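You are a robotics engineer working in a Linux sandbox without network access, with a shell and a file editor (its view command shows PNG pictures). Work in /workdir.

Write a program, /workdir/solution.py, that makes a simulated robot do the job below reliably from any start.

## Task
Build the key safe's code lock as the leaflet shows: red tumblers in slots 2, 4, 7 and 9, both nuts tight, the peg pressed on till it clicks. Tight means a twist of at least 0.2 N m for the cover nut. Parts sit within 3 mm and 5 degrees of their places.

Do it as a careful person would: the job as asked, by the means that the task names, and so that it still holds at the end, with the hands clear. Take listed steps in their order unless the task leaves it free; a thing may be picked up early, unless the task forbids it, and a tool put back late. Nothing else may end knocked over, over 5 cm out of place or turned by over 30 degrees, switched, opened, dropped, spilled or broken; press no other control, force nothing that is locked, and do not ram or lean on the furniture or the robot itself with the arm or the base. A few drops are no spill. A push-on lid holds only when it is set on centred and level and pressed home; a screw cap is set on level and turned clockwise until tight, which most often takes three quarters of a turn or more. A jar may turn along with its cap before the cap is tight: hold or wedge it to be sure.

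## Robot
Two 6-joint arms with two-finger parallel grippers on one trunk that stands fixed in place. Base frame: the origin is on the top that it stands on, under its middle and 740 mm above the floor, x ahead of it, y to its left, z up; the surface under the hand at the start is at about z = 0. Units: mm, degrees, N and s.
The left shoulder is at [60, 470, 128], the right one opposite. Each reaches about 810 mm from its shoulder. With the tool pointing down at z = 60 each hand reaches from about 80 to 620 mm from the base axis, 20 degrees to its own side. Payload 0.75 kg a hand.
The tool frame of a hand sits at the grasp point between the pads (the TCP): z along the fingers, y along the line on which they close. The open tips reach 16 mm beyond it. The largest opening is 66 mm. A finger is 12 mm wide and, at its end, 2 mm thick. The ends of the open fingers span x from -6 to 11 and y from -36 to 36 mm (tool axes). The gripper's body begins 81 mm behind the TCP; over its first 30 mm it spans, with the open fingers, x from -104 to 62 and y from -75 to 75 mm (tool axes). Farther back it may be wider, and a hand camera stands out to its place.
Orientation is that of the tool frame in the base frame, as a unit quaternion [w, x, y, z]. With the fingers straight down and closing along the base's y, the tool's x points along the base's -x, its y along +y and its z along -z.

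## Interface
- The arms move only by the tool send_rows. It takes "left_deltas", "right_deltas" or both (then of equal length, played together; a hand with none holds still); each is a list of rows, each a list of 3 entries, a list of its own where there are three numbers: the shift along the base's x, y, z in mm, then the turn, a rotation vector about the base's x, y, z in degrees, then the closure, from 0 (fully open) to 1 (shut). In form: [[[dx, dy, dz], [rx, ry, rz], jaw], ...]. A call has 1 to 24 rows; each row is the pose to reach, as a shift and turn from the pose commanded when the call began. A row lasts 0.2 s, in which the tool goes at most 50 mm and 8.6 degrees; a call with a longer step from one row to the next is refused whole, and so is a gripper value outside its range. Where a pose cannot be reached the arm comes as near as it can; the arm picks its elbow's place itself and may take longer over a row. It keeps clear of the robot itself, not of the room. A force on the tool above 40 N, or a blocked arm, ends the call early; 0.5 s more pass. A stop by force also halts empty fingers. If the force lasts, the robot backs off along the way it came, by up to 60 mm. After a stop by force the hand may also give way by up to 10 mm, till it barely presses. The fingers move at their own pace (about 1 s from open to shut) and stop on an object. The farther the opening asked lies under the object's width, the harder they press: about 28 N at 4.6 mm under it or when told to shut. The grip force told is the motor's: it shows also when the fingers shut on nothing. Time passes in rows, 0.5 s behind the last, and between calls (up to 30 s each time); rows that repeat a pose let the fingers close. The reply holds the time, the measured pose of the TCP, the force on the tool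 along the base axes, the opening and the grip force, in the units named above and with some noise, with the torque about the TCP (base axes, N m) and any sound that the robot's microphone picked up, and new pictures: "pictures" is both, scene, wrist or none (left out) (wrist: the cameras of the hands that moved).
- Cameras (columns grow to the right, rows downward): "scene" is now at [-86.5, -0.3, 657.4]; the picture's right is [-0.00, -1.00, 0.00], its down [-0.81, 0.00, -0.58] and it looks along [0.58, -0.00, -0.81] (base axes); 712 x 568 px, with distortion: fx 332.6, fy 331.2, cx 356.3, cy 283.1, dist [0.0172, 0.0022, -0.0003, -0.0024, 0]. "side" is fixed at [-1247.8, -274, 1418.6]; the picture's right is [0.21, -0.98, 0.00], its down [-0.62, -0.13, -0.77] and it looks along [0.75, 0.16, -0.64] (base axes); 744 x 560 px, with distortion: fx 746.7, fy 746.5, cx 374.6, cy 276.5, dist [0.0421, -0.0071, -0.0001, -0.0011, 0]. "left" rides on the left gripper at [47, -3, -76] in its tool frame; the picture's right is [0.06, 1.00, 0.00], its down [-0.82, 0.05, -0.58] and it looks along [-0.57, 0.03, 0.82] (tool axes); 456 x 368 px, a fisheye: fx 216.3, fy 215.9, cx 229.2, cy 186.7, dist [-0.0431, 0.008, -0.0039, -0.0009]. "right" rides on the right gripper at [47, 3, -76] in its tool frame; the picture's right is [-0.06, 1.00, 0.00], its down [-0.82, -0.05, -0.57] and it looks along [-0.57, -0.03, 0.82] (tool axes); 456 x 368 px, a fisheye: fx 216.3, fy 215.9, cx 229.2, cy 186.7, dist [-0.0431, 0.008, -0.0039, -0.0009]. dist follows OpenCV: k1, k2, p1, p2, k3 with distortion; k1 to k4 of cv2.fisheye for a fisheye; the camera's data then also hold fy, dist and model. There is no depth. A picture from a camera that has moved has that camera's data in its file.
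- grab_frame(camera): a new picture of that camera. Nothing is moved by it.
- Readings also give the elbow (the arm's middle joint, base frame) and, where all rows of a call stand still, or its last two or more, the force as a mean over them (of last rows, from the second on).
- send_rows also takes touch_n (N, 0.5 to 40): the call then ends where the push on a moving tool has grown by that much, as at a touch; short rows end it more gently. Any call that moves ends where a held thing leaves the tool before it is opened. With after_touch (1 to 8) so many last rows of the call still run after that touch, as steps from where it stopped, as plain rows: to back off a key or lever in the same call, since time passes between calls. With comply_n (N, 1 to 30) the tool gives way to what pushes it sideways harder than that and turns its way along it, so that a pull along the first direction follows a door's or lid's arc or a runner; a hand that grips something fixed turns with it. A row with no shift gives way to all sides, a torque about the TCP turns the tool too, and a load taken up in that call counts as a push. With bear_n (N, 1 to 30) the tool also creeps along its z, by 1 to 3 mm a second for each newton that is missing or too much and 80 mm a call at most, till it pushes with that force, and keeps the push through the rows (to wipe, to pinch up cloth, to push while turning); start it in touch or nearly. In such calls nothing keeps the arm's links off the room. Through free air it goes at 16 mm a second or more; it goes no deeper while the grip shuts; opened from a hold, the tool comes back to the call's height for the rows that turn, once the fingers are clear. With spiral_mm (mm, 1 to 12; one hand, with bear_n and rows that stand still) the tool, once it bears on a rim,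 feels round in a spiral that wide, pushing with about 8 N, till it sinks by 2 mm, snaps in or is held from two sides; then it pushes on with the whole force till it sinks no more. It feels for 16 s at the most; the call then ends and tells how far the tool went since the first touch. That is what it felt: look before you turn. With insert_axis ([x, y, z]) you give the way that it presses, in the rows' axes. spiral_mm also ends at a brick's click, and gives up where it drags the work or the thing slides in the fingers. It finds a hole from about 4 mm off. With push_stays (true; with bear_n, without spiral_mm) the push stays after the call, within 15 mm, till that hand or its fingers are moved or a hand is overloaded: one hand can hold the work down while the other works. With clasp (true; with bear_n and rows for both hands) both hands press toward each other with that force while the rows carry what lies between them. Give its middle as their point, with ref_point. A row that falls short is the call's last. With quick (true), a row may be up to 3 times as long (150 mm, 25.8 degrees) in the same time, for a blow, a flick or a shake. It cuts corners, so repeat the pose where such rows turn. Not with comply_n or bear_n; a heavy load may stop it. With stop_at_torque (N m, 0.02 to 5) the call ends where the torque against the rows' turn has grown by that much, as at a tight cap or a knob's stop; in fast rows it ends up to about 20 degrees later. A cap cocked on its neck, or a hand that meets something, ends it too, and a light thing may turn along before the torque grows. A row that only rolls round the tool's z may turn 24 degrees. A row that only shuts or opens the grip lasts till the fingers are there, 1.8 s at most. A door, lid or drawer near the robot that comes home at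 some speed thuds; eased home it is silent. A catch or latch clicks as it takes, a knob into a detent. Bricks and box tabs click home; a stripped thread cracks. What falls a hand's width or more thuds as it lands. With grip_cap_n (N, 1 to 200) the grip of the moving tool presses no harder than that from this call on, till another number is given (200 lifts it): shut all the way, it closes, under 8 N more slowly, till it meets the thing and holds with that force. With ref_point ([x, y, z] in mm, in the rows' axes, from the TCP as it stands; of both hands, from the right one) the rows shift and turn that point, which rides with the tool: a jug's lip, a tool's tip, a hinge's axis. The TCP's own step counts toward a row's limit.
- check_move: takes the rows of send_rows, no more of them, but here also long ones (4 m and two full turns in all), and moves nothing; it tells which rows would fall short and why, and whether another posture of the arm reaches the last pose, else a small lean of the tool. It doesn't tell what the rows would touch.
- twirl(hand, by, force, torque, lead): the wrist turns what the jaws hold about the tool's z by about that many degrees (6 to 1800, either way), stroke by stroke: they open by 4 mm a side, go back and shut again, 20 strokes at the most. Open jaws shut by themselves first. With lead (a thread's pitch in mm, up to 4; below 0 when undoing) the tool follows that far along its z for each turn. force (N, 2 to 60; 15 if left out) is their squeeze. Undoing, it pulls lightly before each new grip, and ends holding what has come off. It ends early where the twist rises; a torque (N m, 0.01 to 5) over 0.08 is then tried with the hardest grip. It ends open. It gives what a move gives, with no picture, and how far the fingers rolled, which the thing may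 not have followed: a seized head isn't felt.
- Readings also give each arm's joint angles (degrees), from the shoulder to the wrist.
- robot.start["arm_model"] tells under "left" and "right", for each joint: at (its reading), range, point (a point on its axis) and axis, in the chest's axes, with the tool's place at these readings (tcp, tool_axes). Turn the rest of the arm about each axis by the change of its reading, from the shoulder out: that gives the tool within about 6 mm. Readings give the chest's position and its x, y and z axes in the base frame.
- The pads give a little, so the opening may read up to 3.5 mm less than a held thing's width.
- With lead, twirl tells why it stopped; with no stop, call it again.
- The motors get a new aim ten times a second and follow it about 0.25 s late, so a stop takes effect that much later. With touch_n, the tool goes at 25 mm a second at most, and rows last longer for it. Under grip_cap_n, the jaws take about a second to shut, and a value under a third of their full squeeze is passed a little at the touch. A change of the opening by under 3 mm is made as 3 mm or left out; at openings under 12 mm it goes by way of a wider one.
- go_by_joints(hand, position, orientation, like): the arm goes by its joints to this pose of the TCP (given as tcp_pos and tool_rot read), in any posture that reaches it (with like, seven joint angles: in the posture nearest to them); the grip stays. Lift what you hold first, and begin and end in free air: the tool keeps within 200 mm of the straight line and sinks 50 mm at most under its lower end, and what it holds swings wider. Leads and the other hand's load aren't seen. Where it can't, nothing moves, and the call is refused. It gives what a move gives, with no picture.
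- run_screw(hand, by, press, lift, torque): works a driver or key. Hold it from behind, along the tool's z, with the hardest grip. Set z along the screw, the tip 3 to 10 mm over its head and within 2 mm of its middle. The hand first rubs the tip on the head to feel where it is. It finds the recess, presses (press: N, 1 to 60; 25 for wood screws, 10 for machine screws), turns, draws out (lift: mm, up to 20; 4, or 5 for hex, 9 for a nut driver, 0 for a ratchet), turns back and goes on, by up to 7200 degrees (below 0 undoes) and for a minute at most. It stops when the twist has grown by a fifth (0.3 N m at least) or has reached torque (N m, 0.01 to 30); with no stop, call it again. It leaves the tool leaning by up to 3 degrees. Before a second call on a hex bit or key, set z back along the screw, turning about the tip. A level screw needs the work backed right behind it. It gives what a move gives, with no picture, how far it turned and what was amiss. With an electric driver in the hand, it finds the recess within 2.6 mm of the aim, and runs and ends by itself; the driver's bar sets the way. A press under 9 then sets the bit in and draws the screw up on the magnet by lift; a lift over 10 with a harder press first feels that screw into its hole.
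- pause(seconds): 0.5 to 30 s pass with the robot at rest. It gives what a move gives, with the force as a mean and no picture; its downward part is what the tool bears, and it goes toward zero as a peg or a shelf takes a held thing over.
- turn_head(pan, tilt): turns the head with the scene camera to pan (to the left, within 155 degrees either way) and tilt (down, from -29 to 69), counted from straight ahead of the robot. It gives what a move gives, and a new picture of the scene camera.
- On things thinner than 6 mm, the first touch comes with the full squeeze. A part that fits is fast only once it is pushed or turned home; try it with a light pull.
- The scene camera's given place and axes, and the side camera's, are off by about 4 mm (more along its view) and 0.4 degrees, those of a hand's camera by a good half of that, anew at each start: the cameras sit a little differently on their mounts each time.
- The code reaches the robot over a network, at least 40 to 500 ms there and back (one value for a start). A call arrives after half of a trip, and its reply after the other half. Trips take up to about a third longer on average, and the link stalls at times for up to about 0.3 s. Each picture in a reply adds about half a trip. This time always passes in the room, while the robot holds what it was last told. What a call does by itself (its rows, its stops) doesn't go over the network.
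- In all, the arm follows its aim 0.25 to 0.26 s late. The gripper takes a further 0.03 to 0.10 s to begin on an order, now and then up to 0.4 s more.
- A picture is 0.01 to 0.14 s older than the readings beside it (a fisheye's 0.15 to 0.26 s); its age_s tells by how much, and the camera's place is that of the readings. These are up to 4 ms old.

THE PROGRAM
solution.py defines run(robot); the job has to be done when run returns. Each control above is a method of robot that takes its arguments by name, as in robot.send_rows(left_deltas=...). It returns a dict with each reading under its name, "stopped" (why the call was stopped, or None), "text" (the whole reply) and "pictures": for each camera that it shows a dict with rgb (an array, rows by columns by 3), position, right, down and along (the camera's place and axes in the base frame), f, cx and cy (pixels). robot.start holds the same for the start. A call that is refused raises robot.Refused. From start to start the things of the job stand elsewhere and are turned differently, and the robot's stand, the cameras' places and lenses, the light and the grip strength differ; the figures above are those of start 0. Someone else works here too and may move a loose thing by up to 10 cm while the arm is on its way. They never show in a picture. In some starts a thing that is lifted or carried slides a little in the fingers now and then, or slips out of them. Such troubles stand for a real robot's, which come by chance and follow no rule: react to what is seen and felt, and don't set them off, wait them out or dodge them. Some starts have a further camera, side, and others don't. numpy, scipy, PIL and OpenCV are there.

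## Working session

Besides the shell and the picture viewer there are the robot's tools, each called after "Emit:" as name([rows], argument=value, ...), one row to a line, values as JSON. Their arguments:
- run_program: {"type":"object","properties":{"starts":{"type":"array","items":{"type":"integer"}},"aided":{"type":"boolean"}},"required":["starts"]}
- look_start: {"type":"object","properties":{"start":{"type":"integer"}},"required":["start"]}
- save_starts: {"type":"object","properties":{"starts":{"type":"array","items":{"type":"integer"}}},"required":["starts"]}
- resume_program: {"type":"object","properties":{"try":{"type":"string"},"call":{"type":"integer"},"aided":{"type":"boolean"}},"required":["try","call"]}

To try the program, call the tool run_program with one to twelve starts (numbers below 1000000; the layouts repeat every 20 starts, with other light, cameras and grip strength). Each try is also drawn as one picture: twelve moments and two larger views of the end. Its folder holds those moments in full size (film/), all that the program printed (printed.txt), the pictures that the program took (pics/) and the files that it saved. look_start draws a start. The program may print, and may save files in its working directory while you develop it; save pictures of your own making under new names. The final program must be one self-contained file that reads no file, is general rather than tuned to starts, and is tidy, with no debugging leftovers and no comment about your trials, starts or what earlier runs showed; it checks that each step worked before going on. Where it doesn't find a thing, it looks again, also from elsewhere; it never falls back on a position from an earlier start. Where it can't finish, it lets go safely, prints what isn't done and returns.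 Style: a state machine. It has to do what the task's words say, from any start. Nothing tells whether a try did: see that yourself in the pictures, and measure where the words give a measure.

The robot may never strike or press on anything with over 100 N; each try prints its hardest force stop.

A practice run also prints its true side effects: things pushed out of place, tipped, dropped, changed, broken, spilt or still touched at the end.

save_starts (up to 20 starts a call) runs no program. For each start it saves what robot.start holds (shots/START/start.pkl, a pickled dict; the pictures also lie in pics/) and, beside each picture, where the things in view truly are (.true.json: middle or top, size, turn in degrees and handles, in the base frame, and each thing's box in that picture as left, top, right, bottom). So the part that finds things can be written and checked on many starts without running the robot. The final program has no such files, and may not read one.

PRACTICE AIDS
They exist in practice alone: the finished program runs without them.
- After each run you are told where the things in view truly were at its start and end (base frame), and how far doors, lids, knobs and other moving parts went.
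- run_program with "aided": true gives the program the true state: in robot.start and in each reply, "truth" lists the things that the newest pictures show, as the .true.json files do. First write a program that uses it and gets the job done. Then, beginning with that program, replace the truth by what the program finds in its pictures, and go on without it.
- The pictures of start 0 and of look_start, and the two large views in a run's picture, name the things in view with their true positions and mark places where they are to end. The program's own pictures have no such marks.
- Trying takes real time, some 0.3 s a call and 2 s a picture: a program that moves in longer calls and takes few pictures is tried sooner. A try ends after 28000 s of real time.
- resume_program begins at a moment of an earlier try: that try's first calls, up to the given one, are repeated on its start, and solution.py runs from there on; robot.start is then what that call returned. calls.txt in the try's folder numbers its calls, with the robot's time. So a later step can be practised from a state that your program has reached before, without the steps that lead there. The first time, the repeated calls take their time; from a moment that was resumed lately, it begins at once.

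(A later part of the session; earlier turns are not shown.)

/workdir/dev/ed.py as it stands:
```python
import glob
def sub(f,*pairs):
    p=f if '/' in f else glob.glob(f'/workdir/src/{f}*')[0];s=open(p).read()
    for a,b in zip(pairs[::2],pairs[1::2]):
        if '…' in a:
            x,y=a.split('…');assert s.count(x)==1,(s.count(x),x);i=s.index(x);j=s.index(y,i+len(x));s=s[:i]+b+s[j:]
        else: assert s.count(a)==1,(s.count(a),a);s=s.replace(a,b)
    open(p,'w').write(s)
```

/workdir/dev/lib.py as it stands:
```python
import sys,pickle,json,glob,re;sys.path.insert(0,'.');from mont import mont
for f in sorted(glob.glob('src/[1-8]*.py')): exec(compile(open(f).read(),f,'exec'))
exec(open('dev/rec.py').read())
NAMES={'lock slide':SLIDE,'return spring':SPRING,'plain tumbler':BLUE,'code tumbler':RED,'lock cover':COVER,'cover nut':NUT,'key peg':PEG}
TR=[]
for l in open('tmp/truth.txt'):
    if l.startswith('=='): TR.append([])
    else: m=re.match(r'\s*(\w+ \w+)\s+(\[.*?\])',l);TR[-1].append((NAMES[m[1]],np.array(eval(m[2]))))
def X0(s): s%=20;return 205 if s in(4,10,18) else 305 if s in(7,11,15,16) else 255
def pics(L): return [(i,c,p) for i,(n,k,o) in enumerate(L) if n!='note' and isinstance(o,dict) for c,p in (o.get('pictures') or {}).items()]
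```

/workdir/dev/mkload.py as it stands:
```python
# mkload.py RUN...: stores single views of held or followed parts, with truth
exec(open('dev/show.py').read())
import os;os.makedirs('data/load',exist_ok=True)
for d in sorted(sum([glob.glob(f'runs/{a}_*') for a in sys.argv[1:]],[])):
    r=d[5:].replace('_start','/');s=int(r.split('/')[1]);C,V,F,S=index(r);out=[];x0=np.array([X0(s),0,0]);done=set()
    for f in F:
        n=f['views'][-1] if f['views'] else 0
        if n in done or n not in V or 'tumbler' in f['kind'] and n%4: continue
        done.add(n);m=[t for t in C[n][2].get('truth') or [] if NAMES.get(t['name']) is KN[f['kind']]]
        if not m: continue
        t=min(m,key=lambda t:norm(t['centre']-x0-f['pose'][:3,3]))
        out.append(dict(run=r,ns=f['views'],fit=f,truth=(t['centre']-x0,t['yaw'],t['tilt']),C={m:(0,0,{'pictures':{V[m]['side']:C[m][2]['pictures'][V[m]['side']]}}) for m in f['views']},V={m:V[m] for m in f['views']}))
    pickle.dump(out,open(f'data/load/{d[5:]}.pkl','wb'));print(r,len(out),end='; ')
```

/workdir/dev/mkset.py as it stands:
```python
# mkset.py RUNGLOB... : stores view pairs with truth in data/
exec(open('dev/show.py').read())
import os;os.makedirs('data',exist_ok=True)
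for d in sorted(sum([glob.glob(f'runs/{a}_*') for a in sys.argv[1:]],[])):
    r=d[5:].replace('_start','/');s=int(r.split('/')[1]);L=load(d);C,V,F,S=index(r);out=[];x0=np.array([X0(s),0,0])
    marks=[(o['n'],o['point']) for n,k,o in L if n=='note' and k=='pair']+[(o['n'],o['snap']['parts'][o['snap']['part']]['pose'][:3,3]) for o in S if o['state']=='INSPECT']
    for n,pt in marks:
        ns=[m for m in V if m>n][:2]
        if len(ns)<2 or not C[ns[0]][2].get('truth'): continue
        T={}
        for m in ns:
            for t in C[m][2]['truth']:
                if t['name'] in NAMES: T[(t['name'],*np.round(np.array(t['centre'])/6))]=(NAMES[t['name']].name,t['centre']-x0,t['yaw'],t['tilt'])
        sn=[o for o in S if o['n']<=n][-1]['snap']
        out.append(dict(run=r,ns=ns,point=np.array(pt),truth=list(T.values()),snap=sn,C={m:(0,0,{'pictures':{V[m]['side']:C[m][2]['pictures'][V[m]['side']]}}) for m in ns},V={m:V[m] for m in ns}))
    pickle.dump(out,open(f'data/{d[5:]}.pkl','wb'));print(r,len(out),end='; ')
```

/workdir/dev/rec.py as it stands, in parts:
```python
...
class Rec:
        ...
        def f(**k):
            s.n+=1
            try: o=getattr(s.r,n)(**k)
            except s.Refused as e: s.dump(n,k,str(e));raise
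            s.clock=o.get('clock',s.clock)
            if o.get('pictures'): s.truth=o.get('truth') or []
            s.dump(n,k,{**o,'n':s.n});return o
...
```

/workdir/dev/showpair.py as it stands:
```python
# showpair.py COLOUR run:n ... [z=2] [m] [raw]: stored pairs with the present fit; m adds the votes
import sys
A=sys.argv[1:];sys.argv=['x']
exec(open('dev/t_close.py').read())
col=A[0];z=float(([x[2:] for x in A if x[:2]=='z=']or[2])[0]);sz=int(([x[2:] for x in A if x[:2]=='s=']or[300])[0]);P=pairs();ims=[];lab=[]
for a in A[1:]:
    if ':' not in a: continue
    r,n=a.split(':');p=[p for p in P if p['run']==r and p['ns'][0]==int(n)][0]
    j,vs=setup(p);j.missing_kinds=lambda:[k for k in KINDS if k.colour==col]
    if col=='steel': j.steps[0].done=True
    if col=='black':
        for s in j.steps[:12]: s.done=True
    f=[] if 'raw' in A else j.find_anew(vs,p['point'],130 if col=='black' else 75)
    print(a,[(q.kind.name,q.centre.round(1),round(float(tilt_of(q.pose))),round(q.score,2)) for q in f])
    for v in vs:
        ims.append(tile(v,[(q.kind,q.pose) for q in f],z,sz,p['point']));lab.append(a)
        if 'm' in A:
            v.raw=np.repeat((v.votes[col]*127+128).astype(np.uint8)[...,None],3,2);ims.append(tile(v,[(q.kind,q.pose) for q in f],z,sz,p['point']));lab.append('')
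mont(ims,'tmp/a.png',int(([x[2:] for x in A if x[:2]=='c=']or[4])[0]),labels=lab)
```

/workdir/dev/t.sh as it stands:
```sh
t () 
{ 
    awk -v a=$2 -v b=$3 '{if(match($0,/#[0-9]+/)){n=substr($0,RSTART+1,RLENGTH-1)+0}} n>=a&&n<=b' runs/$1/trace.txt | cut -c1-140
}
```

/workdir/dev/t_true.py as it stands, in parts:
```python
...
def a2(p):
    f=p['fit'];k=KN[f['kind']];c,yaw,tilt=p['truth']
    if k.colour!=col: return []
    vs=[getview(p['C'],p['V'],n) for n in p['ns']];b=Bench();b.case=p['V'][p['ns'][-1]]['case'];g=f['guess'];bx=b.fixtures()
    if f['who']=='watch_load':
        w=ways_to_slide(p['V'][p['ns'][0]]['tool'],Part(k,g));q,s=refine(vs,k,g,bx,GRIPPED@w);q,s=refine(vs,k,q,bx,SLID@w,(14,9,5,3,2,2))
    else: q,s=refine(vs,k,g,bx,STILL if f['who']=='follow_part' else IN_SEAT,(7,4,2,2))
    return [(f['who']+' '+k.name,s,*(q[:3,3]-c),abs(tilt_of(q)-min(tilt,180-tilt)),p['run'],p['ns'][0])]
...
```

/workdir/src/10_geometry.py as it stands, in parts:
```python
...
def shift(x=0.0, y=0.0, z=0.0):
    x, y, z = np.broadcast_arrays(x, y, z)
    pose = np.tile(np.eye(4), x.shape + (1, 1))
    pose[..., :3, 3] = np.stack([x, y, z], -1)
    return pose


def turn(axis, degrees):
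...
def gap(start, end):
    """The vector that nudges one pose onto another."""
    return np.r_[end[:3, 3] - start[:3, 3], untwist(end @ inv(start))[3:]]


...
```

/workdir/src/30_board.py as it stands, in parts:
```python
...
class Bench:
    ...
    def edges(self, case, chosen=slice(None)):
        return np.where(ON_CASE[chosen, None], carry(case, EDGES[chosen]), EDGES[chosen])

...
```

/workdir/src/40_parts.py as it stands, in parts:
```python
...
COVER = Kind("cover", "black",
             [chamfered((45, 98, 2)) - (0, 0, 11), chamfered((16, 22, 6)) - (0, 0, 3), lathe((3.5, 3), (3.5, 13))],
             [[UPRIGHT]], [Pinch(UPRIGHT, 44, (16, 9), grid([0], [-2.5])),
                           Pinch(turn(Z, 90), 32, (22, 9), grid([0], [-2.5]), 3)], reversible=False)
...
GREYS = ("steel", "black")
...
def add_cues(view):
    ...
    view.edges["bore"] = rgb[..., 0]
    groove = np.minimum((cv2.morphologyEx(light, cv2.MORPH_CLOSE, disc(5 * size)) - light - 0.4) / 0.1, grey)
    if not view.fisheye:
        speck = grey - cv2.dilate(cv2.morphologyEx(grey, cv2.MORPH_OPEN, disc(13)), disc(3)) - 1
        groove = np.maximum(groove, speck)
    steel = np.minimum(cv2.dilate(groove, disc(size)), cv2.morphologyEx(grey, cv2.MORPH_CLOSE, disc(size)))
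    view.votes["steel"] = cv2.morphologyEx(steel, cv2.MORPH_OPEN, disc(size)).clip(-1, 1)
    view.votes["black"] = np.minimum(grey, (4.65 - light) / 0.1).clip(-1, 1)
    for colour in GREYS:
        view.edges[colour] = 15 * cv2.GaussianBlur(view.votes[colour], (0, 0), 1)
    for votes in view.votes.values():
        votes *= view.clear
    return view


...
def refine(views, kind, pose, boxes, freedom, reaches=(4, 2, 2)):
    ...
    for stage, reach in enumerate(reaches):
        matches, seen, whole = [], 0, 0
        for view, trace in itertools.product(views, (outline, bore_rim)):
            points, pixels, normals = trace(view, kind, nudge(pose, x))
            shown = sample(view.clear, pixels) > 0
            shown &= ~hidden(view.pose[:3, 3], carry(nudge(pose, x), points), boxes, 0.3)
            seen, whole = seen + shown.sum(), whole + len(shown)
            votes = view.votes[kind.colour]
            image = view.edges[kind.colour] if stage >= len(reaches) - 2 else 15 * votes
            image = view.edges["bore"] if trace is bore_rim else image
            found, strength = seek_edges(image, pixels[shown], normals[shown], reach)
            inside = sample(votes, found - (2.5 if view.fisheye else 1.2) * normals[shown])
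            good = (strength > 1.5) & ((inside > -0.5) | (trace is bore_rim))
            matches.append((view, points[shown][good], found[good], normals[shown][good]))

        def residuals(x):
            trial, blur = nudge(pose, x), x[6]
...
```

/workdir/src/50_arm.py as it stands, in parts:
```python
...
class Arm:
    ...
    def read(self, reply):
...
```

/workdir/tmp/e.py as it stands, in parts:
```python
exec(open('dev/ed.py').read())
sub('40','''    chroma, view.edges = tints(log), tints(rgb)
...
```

```bash
cd /workdir && ls data data/load | tr '\n' ' '; python dev/mkload.py 029; python dev/mkset.py 029
python - <<'E'
exec(open('dev/ed.py').read())
sub('dev/t_true.py',"    if f['who']=='watch_load':\n","    if k is COVER:\n        if tilt>1: return []\n        g=shift(*c)@turn(Z,gap(np.eye(4),g)[5])\n    if f['who']=='watch_load':\n")
E
python dev/t_true.py black
python - <<'E'
exec(open('dev/ed.py').read())
sub('40','''    for colour in GREYS:
        view.edges[colour] = 15 * cv2.GaussianBlur(view.votes[colour], (0, 0), 1)
''','''    view.edges.update(steel=15 * cv2.GaussianBlur(view.votes["steel"], (0, 0), 1), black=10 * log[..., 0] - 40 * light)
''',"if stage >= len(reaches) - 2 else","if stage >= len(reaches) - 2 or kind is COVER else")
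E
python dev/t_true.py black;python dev/t_close.py black
```

```text
data: 022_start0.pkl 023_start0.pkl 023_start1.pkl 023_start2.pkl 023_start3.pkl 024_start0.pkl 024_start2.pkl 024_start3.pkl 024_start5.pkl 025_start10.pkl 025_start11.pkl 025_start13.pkl 025_start14.pkl 025_start15.pkl 025_start17.pkl 025_start18.pkl 025_start4.pkl 025_start6.pkl 025_start7.pkl 025_start8.pkl 025_start9.pkl 026_start2.pkl 027_start30.pkl 027_start39.pkl 028_start30.pkl 028_start33.pkl 028_start39.pkl load  data/load: 023_start0.pkl 023_start1.pkl 023_start2.pkl 023_start3.pkl 024_start0.pkl 024_start2.pkl 024_start3.pkl 024_start5.pkl 026_start2.pkl 028_start30.pkl 028_start33.pkl 028_start39.pkl 029/23 102; 029/24 74; 029/37 219; 029/38 387; 029/23 19; 029/24 16; 029/37 34; 029/38 84; check cover              n  7 s [0.64 0.64 0.72] mean [0.2 -0.1 -1.6] err [1.7 2.3 2.4] tilt [0.3 0.6 0.9] ('024/0', 337)
follow_part cover        n 20 s [0.9 0.92 0.97] mean [-0.4 -0.7 0.3] err [0.8 1.9 2.3] tilt [0.3 1.3 1.6] ('024/0', 319)
pair cover               n  7 s [0.77 0.78 0.93] mean [0.2 -0.6 -1.1] err [1.2 2.7 3.3] tilt [0.3 0.5 0.6] ('024/5', 300)
watch_load cover         n 72 s [0.51 0.61 0.68] mean [-3.9 -0.1 1.8] err [4.9 8.8 9.5] tilt [2.6 6.5 7.3] ('029/37', 629)
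check cover              n  7 s [0.79 0.79 0.81] mean [-0.2 -0.3 -2.2] err [2.2 2.4 2.6] tilt [0.6 1.1 1.1] ('029/24', 282)
follow_part cover        n 20 s [0.9 0.95 0.97] mean [-0.4 -0.5 -0.5] err [0.8 1.3 1.6] tilt [0.2 0.5 0.7] ('029/38', 360)
pair cover               n  7 s [0.77 0.78 0.85] mean [-0.1 -0.2 -2.1] err [2.3 2.6 2.6] tilt [0.5 0.8 0.8] ('024/5', 300)
watch_load cover         n 72 s [0.83 0.88 0.91] mean [0 -0.1 -0.5] err [0.7 1.1 1.3] tilt [0.3 0.8 1.6] ('024/0', 324)
11 pairs 3 s; near 11 bad 8 err [2.22 2.59] score [0.79 0.8] miss 0 false 0 false exact 0
  near 024/0 317 cover [-30 -235 33] tt0 -> cover e[0 -0.3 -2.5] t0 s0.90
  near 024/2 277 cover [-30 -235 33] tt0 -> cover e[-0.5 -0.2 -2] t1 s0.78
  near 024/5 300 cover [-30 -235 33] tt0 -> cover e[-0.1 -0.2 -2.6] t0 s0.89
  near 029/23 330 cover [-30 -235 33] tt0 -> cover e[-0.1 -0.1 -2.2] t1 s0.86
  near 029/24 265 cover [-30 -235 33] tt0 -> cover e[-0.1 -0.2 -2.6] t1 s0.79
  near 029/37 554 cover [-80 -217 32] tt11 -> cover e[-1.1 -0.2 -2] t12 s0.80
  near 029/37 728 cover [-84 -219 32] tt10 -> cover e[0.1 -0.5 -1.8] t10 s0.81
  near 029/38 355 cover [-30 -235 33] tt0 -> cover e[-0.1 0 -2.3] t1 s0.79
```

```bash
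cd /workdir && python - <<'E'
exec(open('dev/ed.py').read())
sub('40','''    view.edges.update(steel=15 * cv2.GaussianBlur(view.votes["steel"], (0, 0), 1), black=10 * log[..., 0] - 40 * light)
''','''    view.edges["steel"] = 15 * cv2.GaussianBlur(view.votes["steel"], (0, 0), 1)
    view.edges["black"] = 0.15 * rgb[..., 0] - 0.5 * rgb[..., 1]
''')
E
python dev/t_true.py black;python dev/t_close.py black; python dev/showpair.py black 029/24:265 029/38:355 z=1.6 c=2
```

```text
check cover              n  7 s [0.77 0.77 0.78] mean [-0.1 -0.4 -2.1] err [2.1 2.3 2.4] tilt [0.5 0.8 1.1] ('029/38', 385)
follow_part cover        n 20 s [0.87 0.88 0.96] mean [-0.4 -0.5 -0.4] err [0.8 1.3 1.5] tilt [0.2 0.4 0.7] ('029/38', 360)
pair cover               n  7 s [0.67 0.69 0.71] mean [0 -0.2 -1.7] err [1.8 2.3 2.3] tilt [0.4 0.6 0.7] ('024/5', 300)
watch_load cover         n 72 s [0.82 0.87 0.9] mean [-0.1 -0.1 -0.3] err [0.6 1 1.2] tilt [0.3 0.7 1.3] ('029/37', 724)
11 pairs 3 s; near 11 bad 7 err [1.65 2.35] score [0.67 0.8] miss 0 false 0 false exact 0
  near 024/0 317 cover [-30 -235 33] tt0 -> cover e[0.1 -0.3 -2.3] t0 s0.87
  near 024/2 277 cover [-30 -235 33] tt0 -> cover e[-0.3 -0.3 -1.6] t1 s0.67
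  near 024/5 300 cover [-30 -235 33] tt0 -> cover e[0 -0.2 -2.3] t0 s0.85
  near 029/23 330 cover [-30 -235 33] tt0 -> cover e[-0.2 -0.3 -1.9] t0 s0.73
  near 029/24 265 cover [-30 -235 33] tt0 -> cover e[-0.2 -0.3 -2.3] t1 s0.71
  near 029/37 554 cover [-80 -217 32] tt11 -> cover e[-2.2 1.2 -5.4] t10 s0.51
  near 029/37 728 cover [-84 -219 32] tt10 -> cover e[0.1 -0.5 -1.5] t10 s0.82
029/24:265 [('cover', array([-30.2, -235.3, 30.7]), 1, np.float64(0.71))]
029/38:355 [('cover', array([-29.8, -235.1, 31.4]), 0, np.float64(0.71))]
```

View /workdir/tmp/a.png

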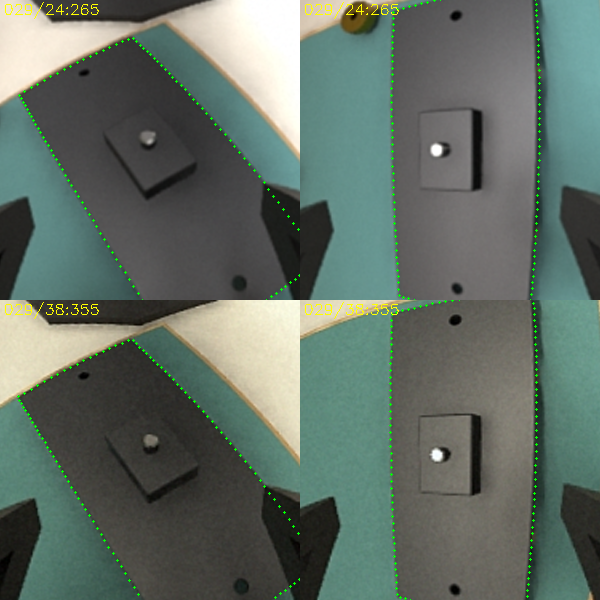

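```bash
cd /workdir && python - <<'E'
exec(open('dev/ed.py').read())
sub('40','0.15 * rgb[..., 0] - 0.5 * rgb[..., 1]','10 * log[..., 0] - 40 * light')
E
. dev/t.sh; t 029_start38 388 420; cat dev/t_plan.py; python dev/show.py 029/38 389 390 391 392 405 406 z=4 c=3; t 029_start37 12 64 | grep -v load
```

```text
CHOOSE #388 t711 [left nut] 
INSPECT #388 t711 [left nut] nut [228.4 -50.5 11.9]
  found #390 nut [227.4 -50.4 13.4] t47 s0.86 err[0.4 0.6 -0.6] tt133
PLAN #390 t718 [left nut] 
PICK #390 t718 [left nut] left w26 o40 c0.8 tilt 37/10 stage pad[0 0 1]
  follow_part #392 d[0.5 -0.7 -0.2 -0.2 0.1 -1.6] s0.81 err[0.8 -0.1 -0.8] tt133
  follow_part #393 d[0.6 0.2 0.1 0.1 -0.3 1.4] s0.80 err[1.4 0 -0.7] tt133
  follow_part #395 d[0 0.2 -0.1 -0.2 -0.4 -2.3] s0.78 err[1.4 0.3 -0.9] tt133
  follow_part #397 d[0.6 -0.4 0 0.2 -0.4 1.3] s0.86 err[2 -0.1 -0.9] tt133
  load #399 h[-0.9 0 0.1 -0.4 -2.1 -0.1] s0.64/0.70 o24.2 seat[228.8 -132.3 -29.5] err[2 -0.4 -0.5] tt133
SET_DOWN #399 t736 [left nut] 
  load #400 h[0 0.1 -0.6 0 -0.7 -0.1] s0.66/0.69 o24.2 seat[124.7 -22.4 -24] err[0.8 -0.5 -2] tt177
  load #401 h[-0.2 0.1 -0.6 0.1 0.6 0] s0.93/0.93 o24.2 seat[125 -23.2 -46.6] err[0.2 -0.4 -1.6] tt178
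  lower + [-0.7 0.2 -1.1] F[7.7, -11.0, -2.4]
INSPECT #404 t744 [left nut] nut [124.2 60.1 17.3]
  found #406 nut [124 60.7 18.3] t0 s0.95 err[0 0.7 -0.7] tt180
PLAN #406 t749 [left nut] 
PICK #406 t749 [left nut] left w26 o40 c0.7 tilt 0/0 stage pad[0 0 1]
  follow_part #407 d[-0.1 -0.1 -0.2 -0.2 0.1 0.5] s0.87 err[-0.1 0.7 -0.9] tt180
  follow_part #408 d[0.2 -0.1 -0.2 0.4 0.1 1.2] s0.88 err[0.1 0.6 -1.1] tt180
  load #410 h[0.1 0.1 0 -0.2 1 -0.1] s0.95/0.95 o24.8 seat[123.4 -23 -22.1] err[0.4 -0.1 -1.1] tt180
SET_DOWN #410 t757 [left nut] 
  load #411 h[0.1 0.1 0.1 -0.2 1 0] s0.96/0.96 o24.8 seat[155.2 -22.7 -24.2] err[0.3 0.2 -1.2] tt179
  load #412 h[0 0.1 0.3 -0.2 1.1 0.1] s0.95/0.96 o24.8 seat[154.4 -22.6 -44.9] err[0.6 -0.7 0.1] tt179
  lower + [-0.2 0.6 -0.6] F[0.3, -0.9, 7.4]
INSPECT #417 t765 [left nut] nut [154.3 60.3 15.7]
  found #419 nut [154.5 61 18.3] t0 s0.91 err[-0.5 0 -0.7] tt180
PLAN #419 t769 [left nut] 
PICK #419 t769 [left nut] left w26 o40 c0.7 tilt 0/0 stage pad[0 0 1]
  follow_part #420 d[-0.1 -0.2 -0.1 -0.4 0.1 0.7] s0.78 err[-0.5 -0.1 -0.8] tt180
exec(open('dev/lib.py').read())
def bench_of(s):
    o=pickle.load(open(f'shots/{s}/start.pkl','rb'))
    B=Bench();v=View(o['pictures']['scene']);b=B.find_base(v);add_cues(v);x0=X0(s)
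    T=[t for f in glob.glob(f'shots/{s}/pics/*.true.json') for t in json.load(open(f))] 
    return o,B,v,b,x0
for s in map(int,sys.argv[1:]):
    o,B,v,b,x0=bench_of(s)
    lines=open('tmp/truth.txt').read().split('== start')[s+1].split('\n')[1:]
    for (k,c),l in zip(TR[s],lines):
        c=c-[x0,0,0];yaw,tilt=map(float,re.search(r'\] \[.*?\] (\S+) (\S+)',l).groups())
        if tilt==0: P=shift(*c)@turn(Z,yaw+90*(k in(RED,BLUE,COVER)))
        elif k is NUT: P=shift(*c)@turn(Z,90*(s==18))@turn(X,tilt)
        else: P=match(B,[v],[v.votes[k.colour]],k,c,False)[0].pose;P[:2,3]=c[:2];P[2,3]=c[2] if tilt_of(P)>45 else P[2,3]
        B.parts.append(Part(k,P))
    class F: start=o
    arms=[Arm(F,h,b) for h in('left','right')];out=[];t=time.time()
    for p in B.parts:
        seat={RED:shift(*SLOTS[4],41),BLUE:shift(*SLOTS[5],41),SLIDE:shift(*CHANNEL,39)@turn(Z,90),SPRING:shift(*POCKET,40),COVER:shift(0,0,67),NUT:shift(0,83*np.sign(p.centre[1]+150),70),PEG:shift(0,0,88)}[p.kind]
        bx=B.boxes(p)+furniture(b,max(228,(carry(p.pose,p.kind.corners)@[1,0,-.53]).max()))+(moved(shift(0,0,67),COVER.boxes) if p.kind in(NUT,PEG) else [])
        pl=plan_transfer(arms,p,seat,bx,2.5)
        if pl is None: out.append(f'NONE {p.kind.name}{p.centre.round()}')
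        elif not pl.to_seat or pl.cost>3: out.append(f'{p.kind.name[:5]}{p.centre.astype(int)} {pl.arm.side[0]} {"seat" if pl.to_seat else "STAGE"} c{pl.cost:.1f} t{tilt_of(p.pose@pl.grasp):.0f}/{tilt_of(pl.goal@pl.grasp):.0f};')
    print(s,round(time.time()-t),*out)
  found #12 slide [122.2 159.2 23.2] t1 s0.91 err[0.2 0.2 -0.8] tt0
PLAN #12 t28 [slide] 
PICK #12 t28 [slide] left w12 o26 c0.3 tilt 1/0 seat pad[0 0 6]
  follow_part #13 d[-0.1 0.4 0.1 0.2 0.2 -0.1] s0.94 err[0.1 0.6 -0.6] tt0
  follow_part #14 d[0.1 0 0.4 0.1 0.1 -0.1] s0.89 err[0.1 0.6 -0.3] tt0
  follow_part #16 d[-0.1 -0.1 0 0.2 0.2 0] s0.89 err[0.1 0.5 -0.2] tt0
  follow_part #18 d[0.1 0.1 0.2 0 0 0.1] s0.89 err[0.2 0.6 0] tt0
  follow_part #20 d[-0.1 -0.1 0.1 0.1 0.1 -0.1] s0.88 err[0 0.5 0] tt0
!! pick: the fingers do not get round the slide
RECOVER #20 t38 [slide] 
SURVEY #22 t42 [slide] 
CHOOSE #23 t42 [slide] 
INSPECT #23 t42 [slide] slide [121.6 159 23.7]
  found #25 slide [122.2 159.1 23.3] t1 s0.92 err[0.2 0.1 -0.7] tt0
PLAN #25 t48 [slide] 
PICK #25 t48 [slide] left w12 o26 c0.3 tilt 1/0 seat pad[0 0 6]
  follow_part #26 d[-0.1 0.4 0.1 0.2 0.3 -0.1] s0.94 err[0.1 0.5 -0.7] tt0
  follow_part #27 d[0 -0.1 0.3 0.1 0.1 -0.1] s0.92 err[0.1 0.4 -0.3] tt0
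SEAT #29 t55 [slide] 
  lower + [-0.2 0.5 8.2] F[-0.7, 0.3, 1.5]
  lower + [0.1 -0.1 4.4] F[0.1, 0.4, 1.3]
CHECK #37 t64 [slide] 
  check #39 d[0.1 0.1 -1.8 -0.5 1 -0.6] s0.92 err[0 -0.3 -1.8] tt0
SURVEY #39 t68 [spring] 
CHOOSE #41 t72 [spring] 
INSPECT #41 t72 [spring] spring [223.3 13.8 7]
  found #43 spring [220.1 10.6 7] t90 s1.00 err[2.1 0.6 0] tt90
  found #43 spring [224.3 15.3 13] t0 s0.27 err[6.3 5.3 6] tt90
PLAN #43 t80 [spring] 
PICK #43 t80 [spring] left w14 o28 c2.3 tilt 20/20 stage pad[0 0 -4]
  reg #46 NONE
  reg #48 NONE
  reg #50 NONE
  reg #52 NONE
!! pick: the fingers do not get round the spring
RECOVER #52 t97 [spring] 
SURVEY #55 t105 [spring] 
CHOOSE #56 t105 [spring] 
INSPECT #56 t105 [spring] spring [223 10.4 7]
  found #58 spring [219 11.2 7] t90 s1.00 err[1 1.2 0] tt90
  found #58 spring [222.8 18.3 13.1] t0 s0.31 err[4.8 8.3 6.1] tt90
  found #58 spring [215.4 18.1 12.9] t0 s0.35 err[-2.6 8.1 5.9] tt90
PLAN #58 t114 [spring] 
!! plan: no room to take the spring
RECOVER #58 t114 [spring] 
SURVEY #60 t122 [spring] 
CHOOSE #61 t122 [spring] 
INSPECT #61 t122 [spring] spring [219 11.2 7]
  found #63 spring [219.8 11.2 7] t90 s1.00 err[1.8 1.2 0] tt90
PLAN #63 t129 [spring] 
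PICK #63 t129 [spring] left w14 o28 c1.1 tilt 20/20 stage pad[0 0 0]Traceback (most recent call last):
  File "/workdir/dev/show.py", line 24, in <module>
    if n not in V: ims.append(unpack(list(C[n][2]['pictures'].values())[0])['rgb'][...,::-1].copy());continue
                                     ~~~~~~~~~~~~~~~~~~~~~~~~~~~~~~~~~~^^^
IndexError: list index out of range
```

View /workdir/tmp/a.png

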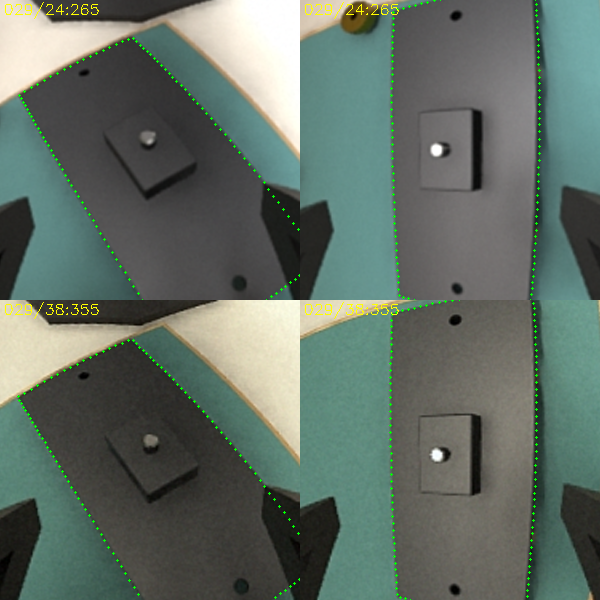

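```bash
cd /workdir && . dev/t.sh; t 029_start37 987 1070 | cut -c1-120; t 029_start23 591 643 | grep -E 'lower|PICK|push'
```

```text
  found #987 peg [147.5 -232 20.5] t86 s0.92 err[-0.5 0 -0.5] tt94
PLAN #987 t1564 [peg] 
PICK #987 t1564 [peg] right w18 o32 c3.7 tilt 34/60 seat pad[0 0 -6]
  follow_part #988 d[-0.3 -0.3 -0.1 -0.1 0.1 -0.2] s0.88 err[-0.7 -0.3 -0.6] tt94
  follow_part #989 d[0.1 0.1 0 0.3 -0.2 0.1] s0.86 err[-0.6 -0.2 -0.6] tt94
  follow_part #991 d[-0.1 0 0 0.2 -0.1 0.2] s0.84 err[-0.6 -0.2 -0.6] tt94
  load #993 h[-0.9 -0.1 -2.5 -0.1 -1.6 0.1] s0.88/0.88 o16.8 seat[144.2 -232.5 -36.4] err[-0.4 0.1 -0.4] tt94
SEAT #993 t1574 [peg] 
  load #994 h[-1 -0.1 -2.6 -0.1 -2.6 0.2] s0.91/0.92 o16.8 seat[1.1 0.7 29.3] err[-0.5 -0.6 -0.7] tt2
  load #995 h[-0.9 -0.1 -2.6 -0.1 -2.5 0.2] s0.91/0.89 o16.8 seat[-0.3 0.1 16.2] err[0.1 -1.3 0.2] tt2
  load #996 h[-0.9 -0.1 -2.5 -0.1 -2.2 0.2] s0.90/0.89 o16.8 seat[-0.1 -0.2 10.7] err[0.2 -1.5 -0.3] tt2
  lower - [0 0.1 4.7] F[1.3, 1.5, 3.8]
  load #998 h[-1 -0.1 -2.5 -0.1 -2.4 0.2] s0.91/0.90 o16.8 seat[0.2 0.1 7.1] err[-0.6 -0.3 0.1] tt2
  lower - [0.9 0.5 4.8] F[2.5, 1.6, 4.5]
  load #1000 h[-0.8 -0.1 -2.6 -0.1 -2.4 0.3] s0.80/0.81 o16.8 seat[1.2 -1.4 5.3] err[1.2 -0.8 -0.7] tt2
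  lower - [1.9 0.5 3.9] F[-2.8, -8.1, 2.2]
  load #1003 h[-1 -0.1 -2.4 -0.1 -1.7 0.2] s0.86/0.85 o16.8 seat[-1.1 1 5.5] err[0 -0.4 -0.5] tt2
  lower - [0.4 0.6 5.4] F[1.0, 1.4, 2.7]
  load #1005 h[-1.1 -0.1 -2.4 -0.1 -2 0.1] s0.88/0.85 o16.8 seat[-2.5 -0.2 6] err[-0.3 -0.6 0] tt1
  lower - [-1.8 -0.1 4.4] F[10.1, 12.5, 0.3]
  load #1007 h[-0.9 -0.1 -2.6 0 -2.8 0.1] s0.89/0.89 o16.8 seat[0.4 -0.7 7.5] err[-0.3 0 0.5] tt2
  lower - [0.8 0.6 2.6] F[6.8, 8.9, 5.2]
  load #1010 h[-0.8 -0.1 -2.7 -0.1 -2.3 0.1] s0.85/0.85 o16.8 seat[-1.1 0.6 7.5] err[1 -0.7 -0.5] tt2
  lower - [-0.5 0.4 5.1] F[-9.4, -10.6, 0.4]
  load #1012 h[-1 -0.1 -2.6 0 -2.7 0] s0.89/0.90 o16.8 seat[-0.4 -0.9 6.9] err[-0.2 -0.2 -0.1] tt2
  lower - [-0.7 -0.9 4.5] F[10.9, 11.1, 1.0]
  load #1014 h[-0.9 -0.1 -2.6 0 -2 0] s0.85/0.83 o16.8 seat[1.1 0.2 8.5] err[0.3 -0.2 -0.5] tt2
  lower - [1.8 0.7 5.7] F[-5.8, -6.5, 2.0]
  load #1016 h[-0.9 -0.1 -2.7 0 -3.2 0] s0.89/0.87 o16.8 seat[-2.2 1.1 7.2] err[0.9 -0.3 -0.8] tt2
  lower - [-2.5 0.1 4.3] F[10.9, 12.0, -0.8]
  load #1018 h[-1 -0.1 -2.7 0 -3.2 -0.1] s0.89/0.90 o16.8 seat[-0.4 -0.8 26.7] err[-0.2 -1.1 -0.3] tt3
!! seat: the peg does not go in
RECOVER #1018 t1602 [peg] 
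SET_DOWN #1020 t1604 [peg] 
  load #1022 h[0 0 0.2 0 1.1 0.1] s0.87/0.88 o16.8 seat[154.4 -59.5 -40.1] err[-0.3 -0.3 -0.1] tt97
  load #1023 h[0 0 0.4 -0.1 2 0.3] s0.85/0.84 o16.8 seat[153.1 -58.5 -59.7] err[-0.5 -0.2 -0.7] tt96
  lower + [-0.1 0.6 0] F[0.0, -0.6, 5.2]
INSPECT #1028 t1618 [peg] peg [154.7 -59.4 20.9]
  found #1030 peg [157.8 -57.6 20.6] t86 s0.92 err[-0.2 -0.6 -0.4] tt94
PLAN #1030 t1624 [peg] 
PICK #1030 t1624 [peg] right w18 o32 c3.6 tilt 44/50 seat pad[0 0 -6]
  follow_part #1031 d[-0.1 0.1 0 0.3 0.1 -0.4] s0.95 err[-0.4 -0.5 -0.4] tt94
  reg #1032 NONE
  follow_part #1032 d[-0.2 -0.3 -0.2 -0.2 -0.1 -0.1] s0.96 err[-0.6 -0.8 -0.6] tt94
  reg #1034 NONE
  follow_part #1034 d[0 0 -0.1 0 0 0.2] s0.95 err[-0.6 -0.8 -0.7] tt94
  reg #1036 NONE
  follow_part #1036 d[0.1 0.1 0 0 0 -0.1] s0.95 err[-0.4 -0.7 -0.7] tt94
  load #1038 h[0.6 -0.1 0.5 -0.1 0.8 -0.1] s0.98/0.98 o17.1 seat[157.4 -57.7 -37.1] err[-0.4 -0.5 -0.1] tt94
SEAT #1038 t1635 [peg] 
  load #1039 h[0.5 0 0.7 -0.1 0 -0.1] s0.85/0.92 o17.1 seat[-0.3 1.2 28.9] err[-0.8 -0.7 -1.1] tt1
  load #1040 h[0.5 0.1 0.7 0.1 -0.4 0.2] s0.77/0.72 o17.1 seat[-0.1 0.9 15] err[-0.7 0 -1] tt0
  load #1041 h[0.8 0.2 0.5 0.4 0.1 1] s0.81/0.75 o17.1 seat[0.8 0.4 10.6] err[-0.7 -0.4 -0.4] tt1
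  lower - [0.7 0.4 3.2] F[8.4, 8.4, 0.1]
  load #1044 h[1.1 0 0.8 0.1 -2.3 0.3] s0.81/0.90 o17.1 seat[-0.7 0.9 4.4] err[0.7 0.1 -0.6] tt1
  lower - [-0.6 1 4] F[-10.3, -12.0, 3.3]
  load #1047 h[0.6 0.2 0.6 0.3 -0.3 0.8] s0.77/0.74 o17.1 seat[-0.5 0.7 6.5] err[0 -0.1 -1.5] tt3
  lower + [1 0.3 2] F[11.7, 11.7, 2.2]
  lower + [0.9 0.3 0] F[7.0, 4.5, 8.3]
  load #1052 h[1 0 0.8 0.1 -2.6 0.3] s0.84/0.96 o17.1 seat[0.4 0.3 0] err[-1.2 -0.6 -1] tt2
CHECK #1054 t1654 [peg] 
  check #1057 d[1.6 0.3 -0.2 1.1 2 0] s0.75 err[0 -0.6 -1.2] tt2
PRESS #1057 t1666 [peg] 
  push 6 tip[2.5 1.1 100.4] F[-2.6, -5.3, 8.4] 
  push 9 tip[2.7 1.2 97.6] F[0.1, 0.7, 10.5] heard: snap
SURVEY #1064 t1679 [] 
FINISH #1064 t1679 [] 
!! the lock is built
PICK #591 t1113 [peg] right w18 o32 c1.8 tilt 40/46 stage pad[0 0 -6]
  lower - [-0.5 0.1 0.1] F[-9.0, -4.9, 2.4]
PICK #605 t1141 [peg] left w18 o32 c4.5 tilt 24/70 seat pad[0 0 -6]
  lower - [1.4 -0.5 6.7] F[-0.4, -0.8, 3.2]
  lower - [-0.1 1.1 4] F[-3.2, 7.1, 4.5]
  lower - [0.9 -0.8 4.7] F[-0.4, 8.2, 2.5]
  lower + [-0.4 0.7 1.6] F[-1.6, 4.5, 3.7]
  lower + [-0.3 0.5 1.7] F[-1.6, 5.0, 5.5]
  push 6 tip[-0.1 1.2 101.1] F[0.0, 0.9, 6.0] 
  push 9 tip[-0.1 1.2 100.6] F[0.5, -1.4, 11.3] 
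  push 12 tip[0.5 2.6 97] F[2.6, -4.8, 12.3] heard: snap
```

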